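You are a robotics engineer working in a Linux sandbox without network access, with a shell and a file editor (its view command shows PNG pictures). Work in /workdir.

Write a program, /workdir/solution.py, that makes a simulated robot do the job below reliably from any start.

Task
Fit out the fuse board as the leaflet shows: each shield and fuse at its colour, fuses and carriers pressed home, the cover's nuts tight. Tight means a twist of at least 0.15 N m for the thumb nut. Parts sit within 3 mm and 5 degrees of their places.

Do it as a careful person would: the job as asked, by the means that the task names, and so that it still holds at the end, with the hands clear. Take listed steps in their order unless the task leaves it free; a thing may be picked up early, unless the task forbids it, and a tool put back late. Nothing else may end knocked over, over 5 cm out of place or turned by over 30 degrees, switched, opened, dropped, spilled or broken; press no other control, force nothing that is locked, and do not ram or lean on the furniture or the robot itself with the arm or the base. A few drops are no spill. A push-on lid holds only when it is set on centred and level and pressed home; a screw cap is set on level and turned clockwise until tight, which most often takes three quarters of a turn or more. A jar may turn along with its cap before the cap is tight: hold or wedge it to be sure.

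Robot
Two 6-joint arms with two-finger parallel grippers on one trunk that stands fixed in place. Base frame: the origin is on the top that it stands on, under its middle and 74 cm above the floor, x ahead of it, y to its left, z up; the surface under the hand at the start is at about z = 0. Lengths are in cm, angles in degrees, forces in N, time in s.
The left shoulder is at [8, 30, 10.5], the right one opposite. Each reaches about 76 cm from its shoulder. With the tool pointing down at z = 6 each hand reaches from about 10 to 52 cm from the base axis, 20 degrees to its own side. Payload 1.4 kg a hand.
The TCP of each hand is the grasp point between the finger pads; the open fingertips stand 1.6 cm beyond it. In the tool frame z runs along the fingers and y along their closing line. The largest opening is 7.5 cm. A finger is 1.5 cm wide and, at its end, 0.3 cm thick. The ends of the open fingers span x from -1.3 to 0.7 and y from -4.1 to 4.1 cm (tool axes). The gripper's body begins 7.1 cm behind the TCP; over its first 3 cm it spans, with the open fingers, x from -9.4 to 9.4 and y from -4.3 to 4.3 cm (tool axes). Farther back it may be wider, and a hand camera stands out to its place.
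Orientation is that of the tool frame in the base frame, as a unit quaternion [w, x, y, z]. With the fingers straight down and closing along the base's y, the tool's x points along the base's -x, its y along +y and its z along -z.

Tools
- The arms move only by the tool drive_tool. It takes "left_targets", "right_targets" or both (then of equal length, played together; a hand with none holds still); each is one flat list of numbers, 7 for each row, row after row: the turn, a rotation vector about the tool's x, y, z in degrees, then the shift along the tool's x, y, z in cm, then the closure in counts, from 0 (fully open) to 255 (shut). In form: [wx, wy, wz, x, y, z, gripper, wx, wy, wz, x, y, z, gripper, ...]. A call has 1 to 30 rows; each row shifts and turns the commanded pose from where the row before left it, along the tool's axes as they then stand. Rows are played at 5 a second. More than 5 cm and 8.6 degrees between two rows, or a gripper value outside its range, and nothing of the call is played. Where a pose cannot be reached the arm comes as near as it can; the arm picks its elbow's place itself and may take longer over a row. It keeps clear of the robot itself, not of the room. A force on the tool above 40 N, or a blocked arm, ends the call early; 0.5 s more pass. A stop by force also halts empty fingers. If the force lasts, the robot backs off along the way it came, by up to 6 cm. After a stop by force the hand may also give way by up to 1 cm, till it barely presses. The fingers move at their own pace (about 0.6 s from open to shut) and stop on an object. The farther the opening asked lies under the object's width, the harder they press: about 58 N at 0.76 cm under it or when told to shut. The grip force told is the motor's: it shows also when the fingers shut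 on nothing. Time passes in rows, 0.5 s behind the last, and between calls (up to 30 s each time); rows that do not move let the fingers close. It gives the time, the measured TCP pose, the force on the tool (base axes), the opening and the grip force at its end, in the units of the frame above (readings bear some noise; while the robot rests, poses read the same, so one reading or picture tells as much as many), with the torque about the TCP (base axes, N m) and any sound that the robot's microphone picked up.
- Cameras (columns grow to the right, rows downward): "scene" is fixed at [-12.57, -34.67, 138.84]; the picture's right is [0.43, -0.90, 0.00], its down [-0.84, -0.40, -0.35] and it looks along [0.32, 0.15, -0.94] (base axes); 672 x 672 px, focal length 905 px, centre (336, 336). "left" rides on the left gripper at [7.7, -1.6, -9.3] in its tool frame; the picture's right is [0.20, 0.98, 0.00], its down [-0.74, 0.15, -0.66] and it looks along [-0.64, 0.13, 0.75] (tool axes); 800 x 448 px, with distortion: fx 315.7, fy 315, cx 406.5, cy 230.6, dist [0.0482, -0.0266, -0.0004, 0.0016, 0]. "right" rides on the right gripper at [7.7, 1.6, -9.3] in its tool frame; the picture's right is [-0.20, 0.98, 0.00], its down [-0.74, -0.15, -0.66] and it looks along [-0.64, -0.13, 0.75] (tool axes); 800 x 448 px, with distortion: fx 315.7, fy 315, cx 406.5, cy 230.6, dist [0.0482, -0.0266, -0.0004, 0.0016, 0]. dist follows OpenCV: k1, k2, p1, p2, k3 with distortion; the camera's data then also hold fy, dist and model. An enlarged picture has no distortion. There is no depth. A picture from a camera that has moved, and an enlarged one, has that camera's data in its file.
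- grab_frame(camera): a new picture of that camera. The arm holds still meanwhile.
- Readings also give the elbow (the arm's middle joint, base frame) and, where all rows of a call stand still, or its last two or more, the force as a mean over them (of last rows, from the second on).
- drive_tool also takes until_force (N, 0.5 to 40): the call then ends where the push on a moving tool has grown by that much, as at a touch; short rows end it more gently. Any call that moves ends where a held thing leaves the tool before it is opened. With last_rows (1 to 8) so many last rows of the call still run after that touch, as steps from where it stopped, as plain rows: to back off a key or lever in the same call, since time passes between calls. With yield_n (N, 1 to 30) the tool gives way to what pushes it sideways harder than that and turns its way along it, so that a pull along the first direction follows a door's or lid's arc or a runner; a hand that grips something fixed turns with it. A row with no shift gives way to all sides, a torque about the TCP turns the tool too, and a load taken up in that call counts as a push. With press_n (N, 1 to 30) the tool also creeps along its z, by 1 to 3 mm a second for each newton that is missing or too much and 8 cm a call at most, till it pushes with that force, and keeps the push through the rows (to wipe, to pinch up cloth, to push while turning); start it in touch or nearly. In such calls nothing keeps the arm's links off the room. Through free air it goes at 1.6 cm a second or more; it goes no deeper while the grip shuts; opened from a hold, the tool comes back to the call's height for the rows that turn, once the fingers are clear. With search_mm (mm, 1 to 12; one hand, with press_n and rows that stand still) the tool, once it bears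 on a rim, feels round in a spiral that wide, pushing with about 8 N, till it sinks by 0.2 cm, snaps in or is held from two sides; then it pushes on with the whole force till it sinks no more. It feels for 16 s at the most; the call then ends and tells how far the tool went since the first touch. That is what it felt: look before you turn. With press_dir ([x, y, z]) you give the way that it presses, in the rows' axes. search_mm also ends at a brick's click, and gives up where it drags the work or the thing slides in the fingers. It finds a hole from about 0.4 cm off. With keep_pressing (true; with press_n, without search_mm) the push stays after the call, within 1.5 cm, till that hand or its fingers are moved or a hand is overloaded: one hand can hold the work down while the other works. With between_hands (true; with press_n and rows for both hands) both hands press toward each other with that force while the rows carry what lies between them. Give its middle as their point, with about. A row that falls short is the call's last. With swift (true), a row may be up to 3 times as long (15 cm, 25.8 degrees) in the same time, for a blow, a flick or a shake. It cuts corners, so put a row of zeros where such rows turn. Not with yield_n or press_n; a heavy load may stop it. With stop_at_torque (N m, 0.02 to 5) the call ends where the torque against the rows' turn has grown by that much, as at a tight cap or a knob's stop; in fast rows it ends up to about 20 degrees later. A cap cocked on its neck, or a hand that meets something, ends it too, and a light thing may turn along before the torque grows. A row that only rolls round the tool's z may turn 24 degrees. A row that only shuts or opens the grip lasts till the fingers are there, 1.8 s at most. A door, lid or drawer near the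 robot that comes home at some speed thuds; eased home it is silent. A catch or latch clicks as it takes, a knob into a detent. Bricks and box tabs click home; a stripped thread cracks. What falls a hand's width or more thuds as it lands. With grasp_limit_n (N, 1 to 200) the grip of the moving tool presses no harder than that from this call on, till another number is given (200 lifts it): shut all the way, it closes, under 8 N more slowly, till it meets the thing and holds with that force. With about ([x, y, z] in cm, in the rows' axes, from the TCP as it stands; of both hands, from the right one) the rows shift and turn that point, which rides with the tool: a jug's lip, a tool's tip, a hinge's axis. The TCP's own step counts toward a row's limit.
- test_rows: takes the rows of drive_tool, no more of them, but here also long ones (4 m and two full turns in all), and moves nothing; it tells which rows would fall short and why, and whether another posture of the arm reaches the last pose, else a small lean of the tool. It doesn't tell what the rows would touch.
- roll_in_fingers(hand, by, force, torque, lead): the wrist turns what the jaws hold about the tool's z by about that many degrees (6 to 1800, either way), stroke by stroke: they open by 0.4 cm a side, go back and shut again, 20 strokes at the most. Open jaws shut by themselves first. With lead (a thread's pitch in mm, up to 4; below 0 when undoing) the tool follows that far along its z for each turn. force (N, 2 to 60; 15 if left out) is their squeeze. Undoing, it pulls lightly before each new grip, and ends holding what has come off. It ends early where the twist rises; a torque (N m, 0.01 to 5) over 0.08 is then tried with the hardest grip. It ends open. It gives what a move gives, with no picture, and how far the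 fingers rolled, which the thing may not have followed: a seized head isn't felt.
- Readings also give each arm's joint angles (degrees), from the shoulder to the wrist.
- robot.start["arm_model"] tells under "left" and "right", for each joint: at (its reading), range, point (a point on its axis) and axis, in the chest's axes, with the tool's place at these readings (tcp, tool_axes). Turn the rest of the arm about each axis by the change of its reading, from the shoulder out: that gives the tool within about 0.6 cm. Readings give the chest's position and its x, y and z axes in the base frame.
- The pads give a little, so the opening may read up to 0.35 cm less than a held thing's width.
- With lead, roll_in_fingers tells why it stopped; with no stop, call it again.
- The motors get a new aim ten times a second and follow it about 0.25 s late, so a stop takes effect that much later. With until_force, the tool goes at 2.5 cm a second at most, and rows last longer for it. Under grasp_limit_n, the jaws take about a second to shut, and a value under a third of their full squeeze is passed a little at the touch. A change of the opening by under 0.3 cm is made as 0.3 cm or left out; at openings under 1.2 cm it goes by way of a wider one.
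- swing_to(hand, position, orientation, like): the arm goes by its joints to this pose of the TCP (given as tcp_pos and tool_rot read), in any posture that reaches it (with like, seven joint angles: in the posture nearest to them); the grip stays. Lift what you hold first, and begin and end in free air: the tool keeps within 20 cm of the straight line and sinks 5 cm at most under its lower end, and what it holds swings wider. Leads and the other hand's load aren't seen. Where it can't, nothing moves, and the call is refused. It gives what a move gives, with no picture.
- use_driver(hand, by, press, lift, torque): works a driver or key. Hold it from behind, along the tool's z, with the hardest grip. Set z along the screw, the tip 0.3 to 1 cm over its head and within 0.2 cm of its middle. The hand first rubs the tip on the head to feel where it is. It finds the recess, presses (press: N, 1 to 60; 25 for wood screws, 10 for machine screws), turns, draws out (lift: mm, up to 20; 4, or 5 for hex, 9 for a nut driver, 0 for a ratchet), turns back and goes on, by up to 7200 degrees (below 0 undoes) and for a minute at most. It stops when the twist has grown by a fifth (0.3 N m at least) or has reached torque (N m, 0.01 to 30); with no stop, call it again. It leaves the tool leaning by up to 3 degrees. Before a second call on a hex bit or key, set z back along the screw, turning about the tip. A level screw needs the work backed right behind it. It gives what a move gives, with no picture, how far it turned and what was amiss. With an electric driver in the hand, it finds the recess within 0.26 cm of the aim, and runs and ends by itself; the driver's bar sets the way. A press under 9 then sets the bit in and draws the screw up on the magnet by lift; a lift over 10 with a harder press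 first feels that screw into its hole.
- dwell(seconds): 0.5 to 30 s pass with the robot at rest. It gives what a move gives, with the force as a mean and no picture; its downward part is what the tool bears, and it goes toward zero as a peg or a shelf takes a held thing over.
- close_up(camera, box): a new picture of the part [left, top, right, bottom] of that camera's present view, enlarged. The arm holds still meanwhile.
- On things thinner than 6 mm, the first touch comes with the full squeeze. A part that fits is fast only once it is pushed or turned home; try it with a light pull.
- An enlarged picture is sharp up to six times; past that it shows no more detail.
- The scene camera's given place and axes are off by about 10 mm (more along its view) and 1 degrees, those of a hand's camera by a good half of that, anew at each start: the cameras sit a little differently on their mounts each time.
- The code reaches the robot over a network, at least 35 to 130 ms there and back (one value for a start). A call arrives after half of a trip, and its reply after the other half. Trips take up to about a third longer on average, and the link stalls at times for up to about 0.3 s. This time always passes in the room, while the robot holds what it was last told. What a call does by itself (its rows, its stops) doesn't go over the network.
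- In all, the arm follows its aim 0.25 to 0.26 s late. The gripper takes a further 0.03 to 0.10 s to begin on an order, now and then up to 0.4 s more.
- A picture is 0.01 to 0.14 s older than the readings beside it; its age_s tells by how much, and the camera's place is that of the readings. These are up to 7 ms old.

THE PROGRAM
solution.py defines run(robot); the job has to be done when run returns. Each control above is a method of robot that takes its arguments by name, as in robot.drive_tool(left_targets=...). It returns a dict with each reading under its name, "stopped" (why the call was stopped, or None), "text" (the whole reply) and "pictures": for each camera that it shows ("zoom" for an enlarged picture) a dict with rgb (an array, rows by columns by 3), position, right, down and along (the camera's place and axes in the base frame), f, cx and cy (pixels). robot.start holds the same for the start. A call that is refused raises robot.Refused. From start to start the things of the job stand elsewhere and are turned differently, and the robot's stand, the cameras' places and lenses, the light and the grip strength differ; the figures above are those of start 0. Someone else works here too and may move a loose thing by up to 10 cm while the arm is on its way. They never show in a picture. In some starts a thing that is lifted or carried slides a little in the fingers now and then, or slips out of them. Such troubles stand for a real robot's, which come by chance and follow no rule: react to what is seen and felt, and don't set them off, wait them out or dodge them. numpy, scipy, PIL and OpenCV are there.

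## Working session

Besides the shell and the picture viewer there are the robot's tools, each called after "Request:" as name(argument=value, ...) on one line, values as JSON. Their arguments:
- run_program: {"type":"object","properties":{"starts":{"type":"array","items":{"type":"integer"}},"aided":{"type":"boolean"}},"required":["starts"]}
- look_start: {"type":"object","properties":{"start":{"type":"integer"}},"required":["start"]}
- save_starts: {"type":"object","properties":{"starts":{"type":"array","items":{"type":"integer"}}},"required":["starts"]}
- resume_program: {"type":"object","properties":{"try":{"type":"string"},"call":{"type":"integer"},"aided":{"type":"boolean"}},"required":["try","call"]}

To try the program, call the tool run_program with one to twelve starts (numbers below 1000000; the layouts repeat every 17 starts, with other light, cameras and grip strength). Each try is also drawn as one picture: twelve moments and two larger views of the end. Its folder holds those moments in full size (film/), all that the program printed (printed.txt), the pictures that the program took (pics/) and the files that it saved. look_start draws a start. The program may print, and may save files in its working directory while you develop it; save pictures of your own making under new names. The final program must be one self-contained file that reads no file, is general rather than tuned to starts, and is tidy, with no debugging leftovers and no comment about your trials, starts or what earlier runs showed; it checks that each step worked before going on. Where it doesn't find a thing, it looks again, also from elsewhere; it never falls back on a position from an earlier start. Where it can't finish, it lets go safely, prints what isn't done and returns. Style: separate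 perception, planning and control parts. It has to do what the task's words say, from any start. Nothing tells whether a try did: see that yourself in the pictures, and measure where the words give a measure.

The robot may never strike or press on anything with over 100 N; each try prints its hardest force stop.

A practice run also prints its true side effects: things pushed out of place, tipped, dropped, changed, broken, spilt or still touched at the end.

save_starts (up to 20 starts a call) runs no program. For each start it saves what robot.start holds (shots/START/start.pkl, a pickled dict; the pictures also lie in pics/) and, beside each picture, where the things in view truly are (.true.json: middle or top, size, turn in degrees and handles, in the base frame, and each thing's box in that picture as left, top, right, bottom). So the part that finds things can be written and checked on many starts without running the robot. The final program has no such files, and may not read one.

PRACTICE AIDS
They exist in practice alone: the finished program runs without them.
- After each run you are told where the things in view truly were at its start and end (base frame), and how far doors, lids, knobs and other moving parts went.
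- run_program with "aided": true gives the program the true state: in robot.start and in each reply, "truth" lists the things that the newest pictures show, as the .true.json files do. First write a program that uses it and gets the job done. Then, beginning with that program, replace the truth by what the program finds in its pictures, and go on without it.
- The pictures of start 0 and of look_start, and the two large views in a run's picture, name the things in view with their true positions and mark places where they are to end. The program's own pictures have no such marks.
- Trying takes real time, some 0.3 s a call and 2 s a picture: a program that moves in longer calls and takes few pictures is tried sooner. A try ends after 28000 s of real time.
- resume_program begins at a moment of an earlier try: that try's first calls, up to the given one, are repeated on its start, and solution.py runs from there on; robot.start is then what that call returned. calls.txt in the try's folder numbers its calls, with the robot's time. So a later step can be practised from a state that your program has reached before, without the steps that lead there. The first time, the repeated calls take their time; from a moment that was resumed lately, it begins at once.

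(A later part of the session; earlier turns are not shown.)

```bash
cd /workdir && grep -n -i "trial\|start [0-9]\|earlier\|debug\|todo\|runs/\|aided\|practice" solution.py | head -20; sed -n 1,70p solution.py; sed -n 2715,2806p solution.py
```

```text
"""Fits out the fuse board: shields, fuses, carriers, cover and thumb nuts, in the leaflet's order.

The file has five parts: geometry, models, perception, planning and control, followed by the job
that ties them together. Lengths are in cm, angles in degrees, forces in N and torques in N m.
"""
import bisect
import contextlib
import copy
import itertools
import math
from collections import namedtuple
from functools import lru_cache

import cv2
import numpy as np
from scipy.spatial import ConvexHull
from scipy.spatial.transform import Rotation


class Setback(Exception):
    """A step didn't work out."""


SETBACKS = (Setback, ArithmeticError, ValueError)    # a fit or a plan may also fail in its numbers


# ======================================================================================
# Geometry
# ======================================================================================

X, Y, Z = np.eye(3)
DOWN = np.diag([-1.0, 1.0, -1.0])


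def unit(v):
    v = np.asarray(v, float)
    return v / np.maximum(np.linalg.norm(v, axis=-1, keepdims=True), 1e-9)


def dot(a, b):
    return (a * b).sum(-1)


def norm(v):
    return float(np.linalg.norm(v))


def wrap(angle, period=360):
    return (angle + period / 2) % period - period / 2


def bearing(v):
    return math.degrees(math.atan2(v[1], v[0]))


def turn(vector):
    """Rotation matrix of a rotation vector."""
    return cv2.Rodrigues(np.radians(np.asarray(vector, float)))[0]


def turn_of(rotation):
    """Rotation vector of a rotation matrix."""
    return np.degrees(Rotation.from_matrix(rotation).as_rotvec())


def squared_up(rotation):
    u, _, v = np.linalg.svd(rotation)
    return u @ v


        if not 1.7 < arm.opening < 2.6:
            arm.open_to(4.5)
            raise Setback("the fingers didn't shut on the nut as they should")

    def tighten(self, arm, first, last):
        """Turns a nut on in small steps with the hardest grip. Tells whether it has got tight."""
        share, most = 4 / norm(step_between(first, last)[3:]), 0
        for _ in range(4):
            self.grip_nut(arm, first, HARDEST_SQUEEZE)
            for step in range(1, 9):
                went_on = arm.manages(arm.glide, blend(first, last, min(1, step * share)))
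                most = max(most, arm.twist)
                if most > TIGHT:
                    return True
                if not went_on:
                    break
            if most < SNUG:
                break
        return most > 0.8 * TIGHT

    # Going through the steps

    def recover(self):
        """Gets the arms back under control and clear, and notes a thing that has left the hand."""
        for arm in self.arms:
            if not arm.in_step:
                arm.get_in_step()
            if arm.held and not self.scout.held(arm):
                self.let_go(arm, 1.0, 0).score = 0
            elif not arm.held and arm.closure == 255:
                arm.open_to(arm.opening + 1)
            if not arm.parked:
                arm.rise(3)

    def prepare(self):
        for attempt in range(3):
            try:
                if attempt:
                    self.recover()
                return self.survey()
            except SETBACKS as setback:
                print("Trying again:", setback)
        raise Setback("the table couldn't be surveyed")

    def fill(self, seat):
        """Goes on till a seat has its thing."""
        self.begun.clear()
        for attempt in range(ATTEMPTS):
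            try:
                if attempt:
                    self.recover()
                if self.holder is None and self.begun:
                    return self.revisit(seat)
                self.begun.clear()
                if self.holder is None:
                    self.fetch(seat)
                arm = self.holder
                if arm is not None:
                    arm.tries += 1
                    home = self.bring(arm, seat) if arm.held.kind is seat.kind and arm.tries <= 2 else None
                    if home is not None:
                        return self.put(arm, seat, home)
                    self.lay_down(arm)
            except SETBACKS as setback:
                print("Trying again:", setback)
                self.world.upset.add(seat.kind)
        raise Setback("the %s couldn't be fitted" % seat.name)

    def stand_clear(self):
        """Lays down what is still held and parks the arms."""
        for attempt in range(3):
            try:
                if attempt:
                    self.recover()
                if self.holder:
                    self.lay_down(self.holder)
                return self.park()
            except SETBACKS as setback:
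                print("Not parked:", setback)


def run(robot):
    job = Job(robot)
    try:
        job.prepare()
        for seat in seats():
            job.fill(seat)
    except Setback as setback:
        print("Stopped:", setback)
    job.stand_clear()
    undone = [seat.name for seat in seats() if seat.name not in job.world.filled]
    print("Not done: " + ", ".join(undone) if undone else "The fuse board is fitted out.")
```

```bash
cd /workdir && ls; ls src; wc -l src/*; cat build.py; cat res.sh; grep -n "out of reach\|left the tool\|force" runs/081_start185/calls.txt | head -40; sed -n 1,5p runs/081_start185/calls.txt | cut -c1-250
```

```text
build.py
catches.py
dev
lg.sh
lint.py
mont.py
pick.sh
pics
res.sh
runs
shots
sol_v043.py
sol_v080.py
solution.py
src
src_bak38
src_bak43
src_bak52
src_bak62
src_bak66
src_bak69
src_bak70
src_bak73
src_bak74
src_bak77
src_bak80
start0
sumlog.py
v
00_head.py
10_geometry.py
20_shape.py
22_things.py
24_kinematics.py
30_vision.py
32_calibration.py
34_detect.py
36_world.py
38_scout.py
40_planning.py
50_control.py
60_job.py
    25 src/00_head.py
   161 src/10_geometry.py
    84 src/20_shape.py
   242 src/22_things.py
    87 src/24_kinematics.py
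   197 src/30_vision.py
    81 src/32_calibration.py
   259 src/34_detect.py
   202 src/36_world.py
   196 src/38_scout.py
   446 src/40_planning.py
   272 src/50_control.py
   549 src/60_job.py
  2801 total
import glob,sys
parts=sorted(glob.glob('/workdir/src/*.py'))
text='\n'.join(open(p).read().rstrip('\n')+'\n' for p in parts)
open('/workdir/dev/sol.py','w').write(text)
if len(sys.argv)>1:
    if sys.argv[1]=='final': open('/workdir/solution.py','w').write(text)
    else: open('/workdir/solution.py','w').write("import sys; sys.path.insert(0,'/workdir/dev')\n"+open(f'/workdir/dev/{sys.argv[1]}.py').read()+'''
_run=run
def run(robot):
    import traceback
    try: _run(robot)
    except Exception as e:
        print('CRASH',repr(e),[(f.name,f.lineno) for f in traceback.extract_tb(e.__traceback__)[-4:]])
''')
#!/bin/bash
# res.sh run:cp:count[:latecall] ...
python3 - "$@" <<'Q'
import sys,json
L=[a.split(':') for a in sys.argv[1:]]; out=[]
for r,c,n,*late in L:
    e=['/workdir/runs/%s/cp_%s.pkl'%(r,c),int(n)]
    if late: e+=[int(late[0]),[float(l.split()[1]) for l in open('/workdir/runs/%s/calls.txt'%r) if l.split()[0]==late[0]][0]]
    out.append(e); print(r,[l.strip() for l in open('/workdir/runs/%s/log.txt'%r) if l.strip().endswith('checkpoint '+c)],e[2:])
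json.dump(out,open('/workdir/dev/res.json','w'))
Q
python3 build.py ${E:-e_res}
1 0.8 s swing_to
2 6.4 s drive_tool
3 7.4 s drive_tool
4 7.5 s close_up
5 8.7 s drive_tool
```

View /workdir/runs/081_start185/film.png

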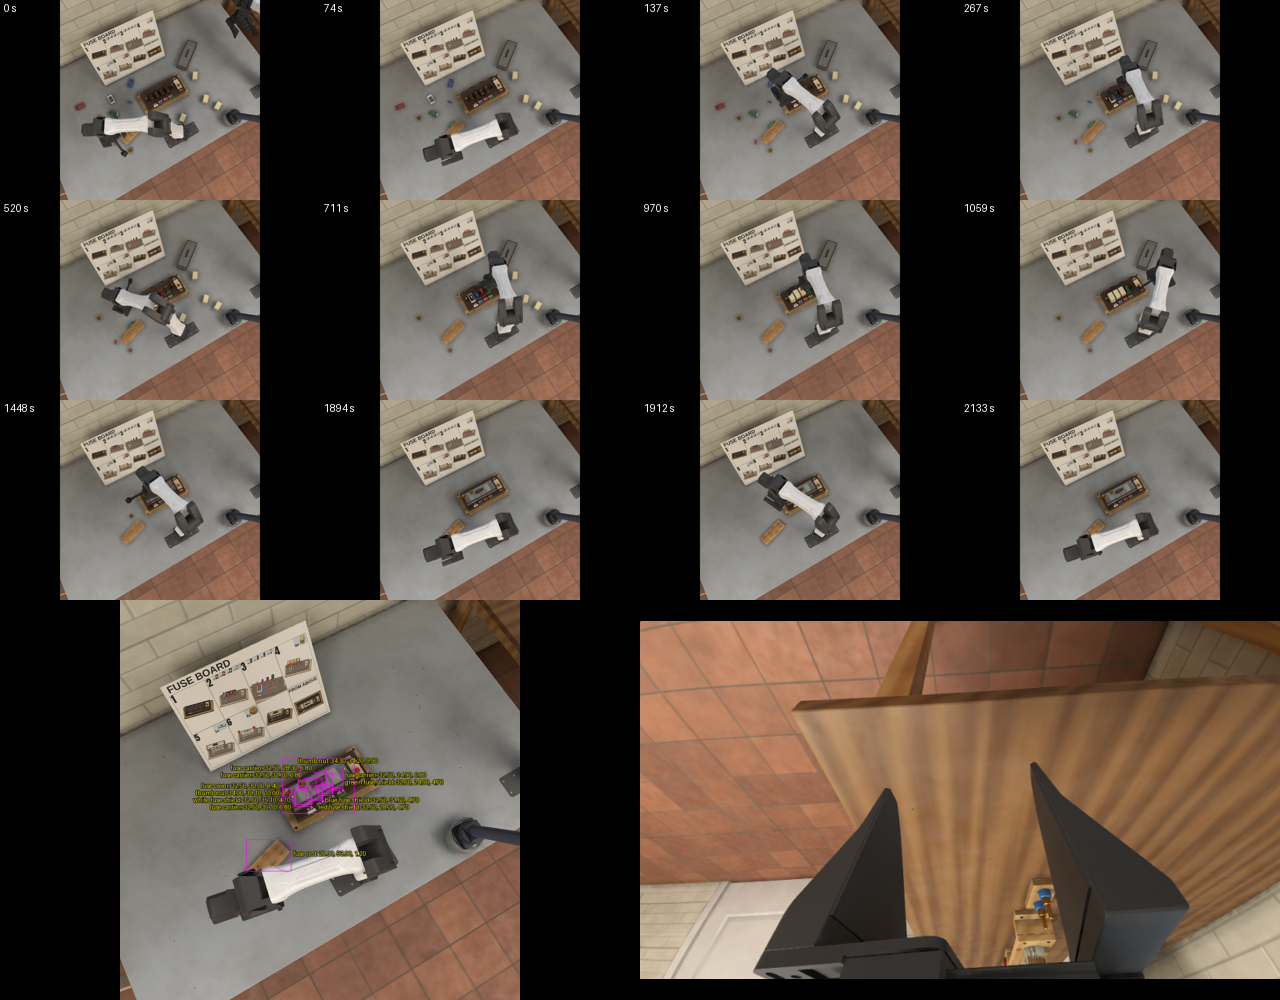

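```bash
cd /workdir && cat src/60_job.py | head -470
```

```text
# ======================================================================================
# The job
# ======================================================================================

LIGHT_SQUEEZE, SQUEEZE, HARDEST_SQUEEZE = 18, 40, 200
SNUG, TIGHT = 0.12, 0.35    # twists as they are read, with the joints' friction in them
MOST_TURNS = 9
LIGHT_PUSH, PUSH, HARD_PUSH = 18, 26, 31
FLEX = 0.07    # how far the arm bends at a light touch
ATTEMPTS = 24
# Inward bearing, distance from the arm's foot and yaw of the places from which a hand looks for a lost thing.
LOOKOUTS = ((0, 19, -30), (-20, 19, -30), (-50, 29, 0), (-50, 29, 30), (-62, 29, 30), (30, 19, 30), (30, 24, -55),
            (40, 24, 55), (5, 19, -85), (-5, 19, 85), (65, 24, -55))
# Where to try, along the board's axes, when a thing catches on its way down; it is lined up anew for each round.
ROUNDS = [(0.08, 0.1) * np.array(offsets) for offsets in (
    [(0, 0)],
    [(1, 0), (-1, 0), (0, 0), (2, 0), (-2, 0)],
    [(0.5, 1), (-0.5, -1), (1.5, 0), (-1.5, 0), (-0.5, 1), (0.5, -1)],
    [(3, 0), (-3, 0), (0, 2), (0, -2), (0, 0)],
    [(2, 1), (-2, -1), (2, -1), (-2, 1), (4.5, 0), (-4.5, 0)])]


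class Job:
    """Goes through the leaflet's steps, checks each one, and tries again where one goes wrong."""

    def __init__(self, robot):
        self.robot, calibration = robot, Calibration()
        self.arms = [Arm(robot, side, calibration) for side in ("left", "right")]
        self.world = World(calibration)
        self.scout = Scout(robot, self.world, self.arms)
        self.planner = Planner(self.world, self.arms)
        self.search = None    # the search for a lost thing, where it left off
        self.asides = itertools.cycle((0, -14, 7, -7))    # each search looks from other places than the last
        self.begun = []    # the times that are left to come back to a seat at which a thing was last had

    @property
    def holder(self):
        return next((arm for arm in self.arms if arm.held), None)

    def go(self, arm, goal):
        if np.abs(arm.posture - goal).max() > 1.5:
            arm.traverse(self.planner.route(arm, goal))

    def park(self, but=None):
        for arm in self.arms:
            if arm is not but and not arm.parked:
                self.go(arm, PARKED)

    def travel(self, arm, goal):
        """Parks the other arm, then takes this one to a posture."""
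        if goal is None:
            raise Setback("the %s arm doesn't reach that far" % arm.side)
        self.park(arm)
        self.go(arm, goal)

    def hover(self, arm, pose):
        """Takes an arm to where it looks down on a pose of the tool; if that fails, the pose isn't chosen again."""
        try:
            self.travel(arm, self.planner.backed_off(arm, pose, LOOK_HEIGHT))
        except Setback:
            self.planner.avoid(arm, pose, 14)
            raise

    # Finding things

    def survey(self):
        for arm in self.arms:
            arm.get_in_step()
            arm.follow([swung(0), PARKED], rest=2)
            self.scout.fingers(arm)
        views = [self.scout.overview()]
        for arm in self.arms:
            arm.follow([swung(35)])
        views.append(self.scout.overview())
        for arm in self.arms:
            arm.follow([PARKED])
            arm.open_to(WIDEST)
        seen = sight_board(views)
        found = seen if seen.score > 0.55 else best_of([seen, sight_board(self.look_about())])
        if not found.score:
            raise Setback("the board can't be found")
        self.world.calibration.set_board(found.pose)
        for arm in sorted(self.arms, key=lambda each: norm(found.pose[:3, 3] - each.kin.foot)):
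            self.calibrate(arm)
        if found is seen:
            self.scout.align(views, seen.pose)
        leaflet = sight_leaflet(views, self.world.board)
        if leaflet.score < 0.5:
            leaflet = best_of([leaflet, sight_leaflet(self.look_about(), self.world.board)])
        self.world.leaflet = leaflet.pose
        for view in views:
            self.world.observe(view)

    def look_about(self):
        """Wide views of the table ahead from both hands."""
        views = []
        for arm in self.arms:
            for azimuth in (-40, 0, 40):
                arm.follow([lookout(arm, azimuth, 22, 0)], rest=2)
                views.append(arm.look())
            arm.follow([PARKED])
        return views

    def calibrate(self, arm):
        """Looks at the board from three sides, and from more where it doesn't show well, to learn the arm's errors."""
        towards, seen = self.world.board[:3, 3] - arm.kin.foot, 0
        for aside, yaw in ((0, 0), (-20, 40), (20, -40), (-10, 20), (10, -20), (-25, 60), (25, -60)):
            if seen < 3:
                arm.follow([lookout(arm, bearing(towards) + aside, np.clip(norm(towards) - 8, 18, 25), yaw)], rest=2)
                try:
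                    self.scout.board(arm, doubt=1.5 if seen else 4, enough=0.7)
                    seen += 1
                except Setback as setback:
                    print("Looking again:", setback)
        arm.follow([PARKED])
        if not seen:
            raise Setback("the %s hand doesn't see the board" % arm.side)

    def searches(self, near):
        """Looks for loose things from one place after another, beginning round a place where one was."""
        board = self.world.board[:3, 3]
        for arm in self.arms:
            arm.open_to(WIDEST)
            if near is not None and norm(arm.tool[:3, 3] - near) < 25:
                self.scout.everything(arm)
                yield
        if near is not None and norm((near - board)[:2]) < 20:
            yield from self.board_searches(0, 50)
        for angle in (-80, 35, -25):
            for arm in self.arms:
                self.go(arm, swung(angle))
            self.world.observe(self.scout.overview())
            yield
        aside = next(self.asides)
        for arm in sorted(self.arms, key=lambda each: norm(each.kin.foot - (board if near is None else near))):
            inward = -np.sign(arm.kin.foot[1])
            for azimuth, radius, yaw in LOOKOUTS:
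                self.travel(arm, lookout(arm, inward * (azimuth + aside), radius, inward * yaw))
                self.scout.everything(arm)
                yield
        yield from self.board_searches(-50, 25)

    def board_searches(self, *yaws):
        board = self.world.board[:3, 3]
        arm = min(self.arms, key=lambda each: norm(board - each.kin.foot))
        towards = board - arm.kin.foot
        for yaw in yaws:
            self.travel(arm, lookout(arm, bearing(towards), np.clip(norm(towards) - 6, 18, 25), yaw))
            self.scout.board_top(arm)
            yield

    def find(self, kind):
        """The loose things of a kind; searches if none is known, and after a false find goes on from there."""
        lost = self.world.loose(kind)
        while not any(thing.score > 0.2 for thing in self.world.loose(kind)):
            self.search = self.search or self.searches(lost[0].place if lost else None)
            if next(self.search, "done"):
                self.search = None
                self.world.misses.clear()
                raise Setback("the %s can't be found" % kind.name)
        return [thing for thing in self.world.loose(kind) if thing.score > 0.2]

    # Taking things and laying them down

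    def fetch(self, seat):
        """Takes a thing for a seat, or first the fuse that lies on it."""
        things = self.find(seat.kind)
        if self.planner.robot_near(np.array([thing.place for thing in things]), 16):
            self.park()
        thing, move = self.planner.choose(things, seat)
        for lap in range(5):
            arm, expected, ready = move.arm, taking_pose(thing.pose, move.grip), thing.ready
            over = frame(thing.place + Z * 1.5, tool_turn(bearing(expected[:3, 1]) - 90))
            if thing.toppled and not lap and self.planner.permitted(arm, over):
                expected = over    # from there it shows which way it lies
            self.hover(arm, expected)
            arm.open_to(move.opening)
            self.scout.beside_board(arm, thing)
            self.scout.surroundings(arm, thing.place, thing.kind.half.max() + 6)
            if not self.scout.thing(arm, thing, 1.5, anew=True):
                self.world.miss(thing)
                raise Setback("the %s isn't where it was" % thing.kind.name)
            burden, pose = self.world.burden(thing), taking_pose(thing.pose, move.grip)
            if burden:
                thing, move = self.planner.choose([burden], None)
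            elif (thing.ready != ready or lean_cost(pose) == NEVER
                  or lap < 2 and not self.planner.still_good(thing, move)):
                thing, move = self.planner.choose([thing], seat if thing.kind is seat.kind else None)
            elif close(pose, expected, 2.5, 25):
                try:
                    return self.take(thing, move)
                except Setback:
                    self.planner.avoid(arm, taking_pose(thing.pose, move.grip), 14)
                    raise

    def take(self, thing, move):
        arm, name = move.arm, thing.kind.name
        for _ in range(4):
            ready = raised(taking_pose(thing.pose, move.grip), READY)
            if close(arm.tool, ready, 0.25, 3):
                break
            arm.settle(ready, 0.15, 2)
            if not self.scout.thing(arm, thing, 0.8):
                thing.score = 0
                raise Setback("the %s has gone" % name)
        pose = self.reach_round(arm, thing, move.grip)
        if pose is not None:
            fuse, skew = thing.kind.family == "fuse", move.grip.skew
            tool = arm.shut_at(pose, SQUEEZE, 0.06 + 0.15 * thing.kind.height if fuse else 0.3)
            excess = arm.opening - move.grip.width
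            if -0.4 < excess < (0.06 + 0.02 * abs(skew) if fuse else 0.3 + 0.06 * abs(skew)):
                askew = bool(skew) and excess > 0.15
                arm.take_hold(thing, inverse(tool) @ stepped(thing.pose, (0, 0, 0, 0, 0, 0 if askew else skew)), askew)
                self.search = None
                arm.glide(ready, 0.6)
                if not self.scout.held(arm):
                    raise Setback("the %s has left the hand" % name)
                return
            arm.open_to(move.opening)
        arm.glide(ready)
        raise Setback("the fingers didn't get hold of the %s" % name)

    @staticmethod
    def reach_round(arm, thing, grip):
        """Brings the open fingers down round a thing. Gives the pose to shut them at, or None if they are held up.

        Beside a fuse they feel for the table, to get their depth right.
        """
        pose, eye = taking_pose(thing.pose, grip), (arm.tool @ arm.mount)[:3, 3]
        if thing.kind.family == "fuse" and thing.on_table:
            table = raised(pose, -carry(pose, finger_points(2.0))[:, 2].min())
            arm.settle(raised(table, 0.7), 0.1, 1)
            early = arm.lower(raised(table, -1.5), give=0.55) - 1.5 + FLEX
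            if early > 0.8:
                return None
            thing.pose = shifted(thing.pose, (eye - thing.place) * early / (eye - thing.place)[2])
            pose = taking_pose(thing.pose, grip)
            arm.glide(pose, 0.7)
            return pose
        arm.settle(raised(pose, 1.2), 0.1, 1)
        arm.glide(pose, 0.35)
        stays = arm.tool[2, 3] - pose[2, 3]
        return None if stays > 0.6 else raised(pose, stays if stays > 0.3 else 0)

    def let_go(self, arm, play, lift):
        thing, pose = arm.held, arm.tool @ arm.hold
        arm.open_to(arm.opening + play)
        thing.take(Fit(pose, None, 0.9))
        arm.held, thing.held = None, False
        arm.rise(lift)
        return thing

    def lay_down(self, arm):
        """Lays the held thing on a bare place from which it can be taken to its seat."""
        thing = arm.held
        seat = next(seat for seat in seats() if seat.kind is thing.kind and seat.name not in self.world.filled)
        for _ in range(3):
            pose = self.planner.setting_down(arm, seat)
            self.hover(arm, pose @ levelled(thing.kind, inverse(arm.hold)))
            self.scout.surroundings(arm, pose[:3, 3], thing.kind.half.max() + 5)
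            if clearance(carry(pose, skin(thing.kind)), self.planner.soft_bodies()) > 0.5:
                break
        self.scout.held(arm)
        pose = pose @ levelled(thing.kind, inverse(arm.hold))
        pose = raised(pose, -carry(pose, arm.points())[:, 2].min())
        arm.glide(raised(pose, 1.2), 1.2)
        arm.lower(raised(pose, -0.8))
        self.let_go(arm, 1.0, READY)
        thing.pose = settled(thing.kind, thing.pose)

    # Fitting things

    def bring(self, arm, seat):
        """Carries the held thing over its seat. Gives its pose on the board, or None if the grip doesn't suit."""
        grip = inverse(arm.hold)
        cost, home = self.planner.seating(arm, seat, grip, arm.opening, self.planner.hard_bodies())
        if cost == NEVER or arm.askew or arm.held.toppled:
            return None
        self.travel(arm, arm.kin.solve(raised(home @ levelled(seat.kind, grip), seat.entry + 0.6)))
        return inverse(self.world.board) @ home

    def line_up(self, arm, seat, home, height):
        """Brings the held thing to a height right over its home, by eye. Gives the tool's pose for home."""
        for _ in range(4):
            board = self.scout.board(arm, home[:3, 3])
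            if not self.scout.held(arm):
                raise Setback("the %s has left the hand" % seat.kind.name)
            pose = board @ home @ levelled(seat.kind, inverse(arm.hold))
            lined_up = close(arm.tool, raised(pose, height), 0.25, 1.5)
            arm.settle(raised(pose, height))
            if lined_up:
                break
        return pose

    def feel_in(self, arm, seat, home, enough, push=0):
        """Lowers the held thing to within enough of its home, trying a little to each side where it catches.

        A push fit gets its push once the thing is that far down.
        """
        for offsets in ROUNDS:
            pose, height = self.line_up(arm, seat, home, seat.entry), seat.entry
            for offset in offsets:
                aim = shifted(pose, self.world.board[:3, :2] @ offset)
                arm.settle(raised(aim, height), 0.04)
                stays = arm.lower(raised(aim, -0.1)) - 0.1
                if push and stays < enough:
                    arm.push_down(push)
                    stays = arm.tool[2, 3] - aim[2, 3]
                if stays < (0.3 if push else enough):
                    return
                height = stays + 0.45
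                arm.glide(raised(arm.tool, 0.45), 0.4)
            arm.glide(raised(arm.tool, seat.entry - height))
        raise Setback("the %s won't go on" % seat.kind.name)

    def is_home(self, arm, thing, home):
        """Looks whether a thing is home, from other places too if it doesn't show well."""
        start, thing.score = arm.tool, 0
        for yaw, back in ((0, 0), (35, 3), (-35, 3), (0, 7)):
            posture = self.planner.backed_off(arm, stepped(start, (0, 0, 0, 0, 0, yaw)), back) if back else arm.posture
            if posture is not None:
                self.go(arm, posture)
                off = self.scout.seated(arm, thing, home)
                if off is not None:
                    height, angle, score = (0.11, 11.5, 0.66) if thing.kind.family == "fuse" else (0.28, 4.5, 0.5)
                    home_already = norm(off[:3]) < 0.28 and off[2] < height and norm(off[3:]) < angle
                    if thing.score > (score if home_already else 0.8):
                        return home_already
        return False

    def is_near(self, thing, home, distance):
        return thing.score > 0 and norm((thing.place - carry(self.world.board, home[:3, 3]))[:2]) < distance

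    def press_home(self, arm, thing, home):
        """Pushes a thing that sits in its seat with the fingertips. Tells whether it is then seen to be home."""
        yaw = bearing(arm.tool[:3, 1]) - 90
        for force in (PUSH, HARD_PUSH, HARD_PUSH):
            if not self.is_near(thing, home, 1.0):
                break
            tips = self.planner.pressing(arm, thing.place + Z * thing.kind.height, yaw)
            arm.glide(raised(tips, 0.9))
            arm.open_to(0)
            arm.settle(raised(tips, 0.25))
            arm.push_down(force)
            arm.glide(raised(tips, 1.5))
            arm.open_to(2 * thing.kind.half[1] + 2)
            if self.is_home(arm, thing, home):
                return True
        return False

    def screw_home(self, arm, thing, home):
        """Screws down a nut that sits on its stud. Tells whether it has got tight and is seen to be home."""
        for _ in range(2):
            if not self.is_near(thing, home, 0.6):
                break
            level = carry(self.world.board, home[:3, 3])[2]
            place = np.r_[thing.place[:2], np.clip(thing.place[2] - THREAD, level, level + 0.3)]
            tight = arm.manages(self.screw_down, arm, place)
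            arm.open_to(4.5)
            arm.rise(2.2)
            if self.is_home(arm, thing, home) and tight:
                return True
        return False

    def finish(self, arm, thing, seat, home):
        """Sees a thing home that has been let go in its seat."""
        ways = {"fuse": self.press_home, "carrier": self.press_home, "nut": self.screw_home}
        if not ways.get(thing.kind.family, self.is_home)(arm, thing, home):
            if thing.score > 0 and thing.kind is not NUT:
                self.begun.clear()
            raise Setback("the %s isn't home" % seat.name)
        self.world.fit_in(thing, seat, home)

    def put(self, arm, seat, home):
        thing = arm.held
        self.begun = [(arm, thing, home, arm.posture)] * 3
        getattr(self, "start_" + thing.kind.family)(arm, seat, home)
        self.finish(arm, thing, seat, home)

    def revisit(self, seat):
        """Goes on with a thing that may have stayed in its seat when the work on it was broken off."""
        arm, thing, home, posture = self.begun.pop()
        self.travel(arm, posture)
        arm.open_to(2 * thing.kind.half[1] + 2)
        self.is_home(arm, thing, home)
        if not self.is_near(thing, home, 1.0):
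            self.begun.clear()
            raise Setback("the %s isn't in its seat" % seat.name)
        self.finish(arm, thing, seat, home)

    def start_shield(self, arm, seat, home):
        self.feel_in(arm, seat, home, 0.35)
        self.let_go(arm, 1.0, 3.8)

    def start_fuse(self, arm, seat, home):
        """Feels for the top of the clips, then pushes the held fuse in till the fingertips meet them."""
        top = mouth(seat.kind)
        pose = self.line_up(arm, seat, home, seat.entry)
        self.scout.deepen(arm, np.clip(arm.lower(raised(pose, top - 1.2), 0.2) - 1.2 + FLEX, -0.7, 0.5))
        along = 0
        for leeway in np.linspace(0, 0.04, 5):
            arm.glide(raised(arm.tool, 0.7), 0.4)
            aim = shifted(self.line_up(arm, seat, home, top + 0.55), self.world.board[:3, 1] * along)
            for height in (0.3, 0.1):
                arm.settle(raised(aim, top + height), 0.035)
            if norm((arm.tool - aim)[:2, 3]) > 0.04 + 0.3 * seat.kind.height:
                continue
            arm.push_down(LIGHT_PUSH)
            off = self.scout.seated(arm, arm.held, home)
            if off is not None:
                if off[2] < top - 0.3 or off[2] < top - 0.05 + 2.5 * leeway and abs(off[1]) < 0.06 + leeway:
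                    return self.let_go(arm, 0.9, 0.9 + seat.kind.height)
                along = np.clip(along - 0.7 * off[1], -0.15, 0.15)
        raise Setback("the %s won't start in its clips" % seat.name)

    def start_carrier(self, arm, seat, home):
        self.feel_in(arm, seat, home, 1.0, PUSH)
        self.let_go(arm, 1.4, 2.6)

    def start_cover(self, arm, seat, home):
        self.feel_in(arm, seat, home, 0.9)
        self.let_go(arm, 1.4, 5)

    def start_nut(self, arm, seat, home):
        self.level_nut(arm, seat, shifted(home, (-0.36 * home[0, 3], 0, 0)))
        self.feel_in(arm, seat._replace(entry=1.1), raised(home, THREAD), 0.27)
        self.let_go(arm, 1.2, 0)

    def screw_down(self, arm, place):
        """Turns a nut with a light grip, stroke by stroke, till it is snug, and then tight."""
        first, last = self.planner.stroke(arm, place)
        for turned in np.arange(0, MOST_TURNS * 360, max(norm(step_between(first, last)[3:]), 30)):
            self.grip_nut(arm, raised(first, 0.2 * (turned < 720)), LIGHT_SQUEEZE)
            snug = not arm.manages(arm.glide, raised(last, -0.1)) or arm.twist > SNUG
            if (snug or turned > (MOST_TURNS - 2) * 360) and self.tighten(arm, first, last):
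                return
        raise Setback("the nut doesn't get tight")

    def level_nut(self, arm, seat, perch):
        """Stands the nut on the cover and takes it anew, so that it sits level and at a known depth in the fingers."""
        pose = self.line_up(arm, seat, perch, seat.entry)
        arm.lower(raised(pose, -1.1), 0.25)
        nut = arm.tool @ arm.hold
        place = np.r_[nut[:2, 3], (pose @ arm.hold)[2, 3]]
        self.grip_nut(arm, nut_grip(place, bearing(arm.tool[:3, 1]) - 90), SQUEEZE)
        arm.hold, arm.droop = inverse(arm.tool) @ upright(place, bearing(nut[:3, 0])), None
        arm.rise(seat.entry)

    @staticmethod
    def grip_nut(arm, pose, squeeze):
        arm.open_to(3.4)
        arm.glide(pose)
        if norm(step_between(arm.tool, pose)[:3]) > 0.15:
            arm.get_in_step()
            arm.settle(pose, 0.08, 2)
        arm.shut(squeeze)
        if not 1.7 < arm.opening < 2.6:
            arm.open_to(4.5)
            raise Setback("the fingers didn't shut on the nut as they should")

    def tighten(self, arm, first, last):
        """Turns a nut on in small steps with the hardest grip. Tells whether it has got tight."""
        share, most = 4 / norm(step_between(first, last)[3:]), 0
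        for _ in range(4):
            self.grip_nut(arm, first, HARDEST_SQUEEZE)
            for step in range(1, 9):
                went_on = arm.manages(arm.glide, blend(first, last, min(1, step * share)))
                most = max(most, arm.twist)
                if most > TIGHT:
```

```bash
cd /workdir && cat src/50_control.py
```

```text
# ======================================================================================
# Control
# ======================================================================================

class Arm:
    """Moves one arm in true coordinates, making up for its joints' errors, friction and softness."""

    def __init__(self, robot, side, calibration):
        self.robot, self.side, self.calibration = robot, side, calibration
        self.kin = Kinematics(robot.start, side)
        self.usual_lag = {way: np.array([0.2, 0.45, 0.5, 0.45, 0.25, 0.35]) for way in (-1, 1)}
        self.lag = copy.deepcopy(self.usual_lag)
        self.heading = np.zeros(6)
        self.closure = 0
        self.read(robot.start)
        self.take_hold(None, None)
        self.nominal_mount = inverse(self.kin.pose(self.joints)) @ camera_pose(robot.start["pictures"][side])
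        self.mount, self.body = self.nominal_mount, body_points(self.nominal_mount[:3, 3])
        self.aim, self.push, self.in_step = self.joints, np.zeros(6), False

    def read(self, reply):
        """Takes the joint angles from a reply, sharpened by the pose that it tells."""
        joints = np.array(reply[self.side + "_joint angles"])[JOINTS]
        pose, jacobian = self.kin.jacobian(joints)
        told = Rotation.from_quat(np.roll(reply[self.side + "_tool_rot"], -1)).as_matrix()
        error = np.r_[reply[self.side + "_tcp_pos"] - pose[:3, 3], turn_of(told @ pose[:3, :3].T)]
        weighted = jacobian.T / np.repeat([0.008, 0.04], 3) ** 2
        self.joints = joints + np.linalg.solve(weighted @ jacobian + np.eye(6) / 0.03 ** 2, weighted @ error)
        self.opening = reply[self.side + "_grip_width"]
        self.force = np.array(reply.get(self.side + "_mean force", reply[self.side + "_ft_force"]))
        self.twist = reply[self.side + "_wrist_torque"][2]

    def bend(self, joints, heading):
        return self.calibration.bend(self.side, self.kin, joints, heading)

    @property
    def posture(self):
        return self.joints + self.bend(self.joints, self.heading)

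    @property
    def tool(self):
        return self.kin.pose(self.posture)

    @property
    def parked(self):
        return np.abs(self.posture - PARKED).max() < 10

    def rows(self, aims, pace, angle=8.0):
        """drive_tool's rows through some joint aims, at most pace cm and angle degrees apart."""
        rows = []
        for first, second in zip([self.aim + self.push] + aims, aims):
            for count in itertools.count(1 + int(np.abs(second - first).max() / angle)):
                poses = [self.kin.pose(joints) for joints in np.linspace(first, second, count + 1)]
                steps = [step_between(*pair) for pair in zip(poses, poses[1:])]
                if all(norm(step[:3]) <= pace and norm(step[3:]) <= angle for step in steps):
                    break
            rows += [[*step[3:].tolist(), *step[:3].tolist(), self.closure] for step in steps]
        return rows

    def targets(self, rows):
        return {self.side + "_targets": [value for row in rows for value in row]}

    def may_go(self, path):
        """Whether the robot's guard against meeting itself would let the arm come down through some postures."""
        aims = [tucked(self.aim), tucked(path[0])] + [posture - self.bend(posture, np.zeros(6)) for posture in path]
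        try:
            return "fall short" not in self.robot.test_rows(**self.targets(self.rows(aims, 25, 50)))["text"]
        except self.robot.Refused:
            return False

    def drive(self, aims, pace=3.5, rest=1, **options):
        """Plays joint aims and then rests for some rows."""
        rows = self.rows(aims, pace) + [[0] * 6 + [self.closure]] * rest
        for first in range(0, len(rows), 30):
            try:
                reply = self.robot.drive_tool(**self.targets(rows[first:first + 30]), **options)
            except self.robot.Refused as refusal:
                self.in_step = False
                raise Setback("the %s arm was refused: %s" % (self.side, refusal)) from None
            self.read(reply)
            if reply["stopped"] or "out of reach" in reply["text"]:
                self.aim, self.push, self.in_step = self.joints, np.zeros(6), False
                raise Setback("the %s arm stopped: %s" % (self.side, reply["stopped"] or "out of reach"))

    def get_in_step(self):
        """Gives the arm an absolute aim where it stands, so that its aim is known again."""
        pose = self.kin.pose(self.joints)
        orientation = np.roll(Rotation.from_matrix(pose[:3, :3]).as_quat(), 1)
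        try:
            reply = self.robot.swing_to(hand=self.side, position=pose[:3, 3].tolist(), orientation=orientation.tolist(),
                                        like=np.insert(self.joints, 2, 0).tolist())
        except self.robot.Refused:
            return
        self.aim, self.push, self.in_step = self.joints, np.zeros(6), not reply["stopped"]
        self.read(reply)

    def manages(self, move, *arguments):
        """Makes a move that the robot may well stop. Tells whether it ran to its end."""
        try:
            move(*arguments)
            return True
        except Setback:
            self.get_in_step()
            return False

    def follow(self, path, pace=3.5, rest=1, **options):
        """Goes through true postures. Each joint that has to move is led by as much as it trails."""
        aims, aim, last, heading = [], self.aim, self.posture, self.heading
        for posture in path:
            moving = np.abs(posture - last) > 0.035
            heading = np.where(moving, np.sign(posture - last), heading)
            lead = np.where(heading > 0, self.lag[1], -self.lag[-1])
            aim = np.where(moving, posture - self.bend(posture, heading) + lead, aim)
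            aim = np.clip(aim, self.kin.limits[:, 0] + 0.3, self.kin.limits[:, 1] - 0.3)
            last = np.where(moving, posture, last)
            aims.append(aim)
        self.heading = heading
        self.drive(aims, pace, rest, **options)
        self.aim, self.push = aim, np.zeros(6)
        if np.abs(aim - self.joints).max() > 6:
            self.aim, self.in_step = self.joints, False
            raise Setback("the %s arm didn't get where it was sent" % self.side)

    def line(self, pose, spacing):
        start, posture, path = self.tool, self.posture, []
        step = step_between(start, pose)
        count = max(1, math.ceil(max(norm(step[:3]) / spacing, norm(step[3:]) / 6)))
        for share in np.arange(1, count + 1) / count:
            posture = self.kin.solve(stepped(start, step * share), posture)
            if posture is None or np.abs(posture - np.clip(posture, *self.kin.limits.T)).max() > 3:
                raise Setback("the %s arm can't reach along a line" % self.side)
            path.append(posture)
        return path

    def glide(self, pose, pace=1.0, rest=1):
        """Goes straight to a pose, pace cm in a row."""
        self.follow(self.line(pose, pace), max(3 * pace, 1.5), rest)

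    def learn_lag(self, before):
        """Notes how far the joints that were last led in free air came to rest behind their aims."""
        for joint in np.flatnonzero(np.abs(self.aim - before) > 1e-6):
            way = int(self.heading[joint])
            trail = np.clip(way * (self.aim[joint] - self.joints[joint]), -0.3, 1.4)
            for lag, gain in ((self.lag[way], 0.6), (self.usual_lag[way], 0.04)):
                lag[joint] += gain * (trail - lag[joint])

    def traverse(self, route):
        """Goes a long way through free air, to where the joints will trail differently."""
        self.get_in_step()
        self.lag, before = copy.deepcopy(self.usual_lag), self.aim
        for posture in route:
            self.follow([posture], 2.5 if self.held else 3.5)
        self.learn_lag(before)

    def settle(self, pose, tolerance=0.05, tries=3):
        """Creeps onto a nearby pose in free air."""
        for _ in range(tries):
            if close(self.tool, pose, tolerance, 15 * tolerance):
                return
            before = self.aim
            self.glide(pose)
            self.learn_lag(before)

    def rise(self, height):
        """Goes straight up by a height, or by as much of it as the arm reaches."""
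        for share in (1, 0.6, 0.3):
            pose = raised(self.tool, height * share)
            if self.kin.margin(self.kin.solve(pose, self.posture)) > 0.5:
                return self.glide(pose, 0.7)

    def lower(self, pose, stride=0.35, give=0.38):
        """Sinks straight to a pose, unless something holds the tool up. Tells how far above the pose it stays."""
        height = self.tool[2, 3] - pose[2, 3]
        for level in np.linspace(height, 0, 2 + int(abs(height) / stride))[1:]:
            self.glide(raised(pose, level), 0.4)
            before, height = height, self.tool[2, 3] - pose[2, 3]
            if height - level > give + 0.3 * (self.force[2] < 1.5) and before - height < 0.4 * stride:
                break
        return height

    def press(self, force, steps=5):
        """Leans on what the tool touches with a force (base axes), by bending the joints' springs."""
        jacobian = self.kin.jacobian(self.joints)[1][:3]
        push = np.degrees(jacobian.T @ force / 100) / STIFFNESS
        self.drive([self.aim + self.push + (push - self.push) * (k + 1) / steps for k in range(steps)], 3.5, 2)
        self.push = push

    def push_down(self, force):
        """Presses down till about that force is felt, however far the thing gives, and lets up again."""
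        asked = force
        for _ in range(3):
            if not self.manages(self.press, -Z * asked) or self.force[2] > force - 2.5:
                break
            asked += min(force - self.force[2], 9)
        self.manages(self.press, -Z * (2 + asked - force) * self.push.any())

    def open_to(self, width):
        self.closure = float(np.clip(255 * (1 - width / WIDEST), 0, 255))
        self.manages(self.drive, [], 3.5, 2)

    def shut(self, squeeze):
        """Shuts the fingers. The joints' springs are eased, or the first touch would set the arm sliding."""
        self.closure, eased = 255, self.joints + (self.usual_lag[1] - self.usual_lag[-1]) / 2
        self.drive([eased], rest=2, grasp_limit_n=squeeze)
        self.aim, self.push = eased, np.zeros(6)

    def shut_at(self, pose, squeeze, slack):
        """Shuts the fingers at a pose, anew where they end more than slack too high. Gives the pose they began at."""
        opening = self.opening
        for again in (False, True, True):
            if again:
                self.open_to(opening)
            self.settle(pose, 0.07)
            tool = self.tool
            self.shut(squeeze)
            if self.tool[2, 3] - pose[2, 3] < slack:
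                break
        return tool

    def take_hold(self, thing, hold, askew=False):
        """Notes what the fingers have shut on, its pose in the tool frame, and whether it is jammed askew."""
        self.held, self.hold, self.askew = thing, hold, askew
        self.width, self.droop, self.tries = self.opening, None, 0
        if thing:
            thing.held = True

    def blocks(self):
        tool = self.tool
        return [solid.at(tool) for solid in hand_solids(round(self.opening, 2))]

    def bodies(self):
        return self.kin.links(self.posture) + self.blocks()

    def load(self, margin=0.0):
        """The bodies of what the hand holds, or a box with a margin round it."""
        if not self.held:
            return []
        kind = self.held.kind
        solids = [Solid.box(-kind.half - margin, kind.half + margin)] if margin else kind.solids
        return [solid.at(self.tool @ self.hold) for solid in solids]

    def points(self):
        """Points on the hand and on what it holds, in the tool frame."""
        load = [carry(self.hold, skin(self.held.kind))] if self.held else []
        return np.vstack([self.body, finger_points(round(self.opening, 1))] + load)

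    def look(self, zoom=1.0, at=None):
        """A view from the hand's camera, enlarged round a point."""
        lens = self.robot.start["pictures"][self.side]
        size, centre = np.array(lens["rgb"].shape[1::-1]), np.array([lens["cx"], lens["cy"]])
        if at is not None:
            ray = carry(inverse(self.tool @ self.mount), at)
            centre = centre + lens["f"] * ray[:2] / max(ray[2], 1)
        half = size / 2 / zoom
        centre = np.clip(centre, half, size - half)
        box = np.r_[centre - half, centre + half].tolist()
        picture = self.robot.close_up(camera=self.side, box=box)["pictures"]["zoom"]
        view = View(picture["rgb"], picture["f"], (picture["cx"], picture["cy"]), camera_pose(picture))
        self.update(view)
        return view

    def update(self, *views):
        """Puts views that were taken at the present posture where the calibration now has them."""
        for view in views:
            view.pose, view.blocks = self.tool @ self.mount, self.blocks()

    def learn(self, views, seen, height=None):
        learnt = self.calibration.learn(self.side, self.kin, self.joints, self.heading, seen, height)
        self.update(*views)
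        return learnt
```

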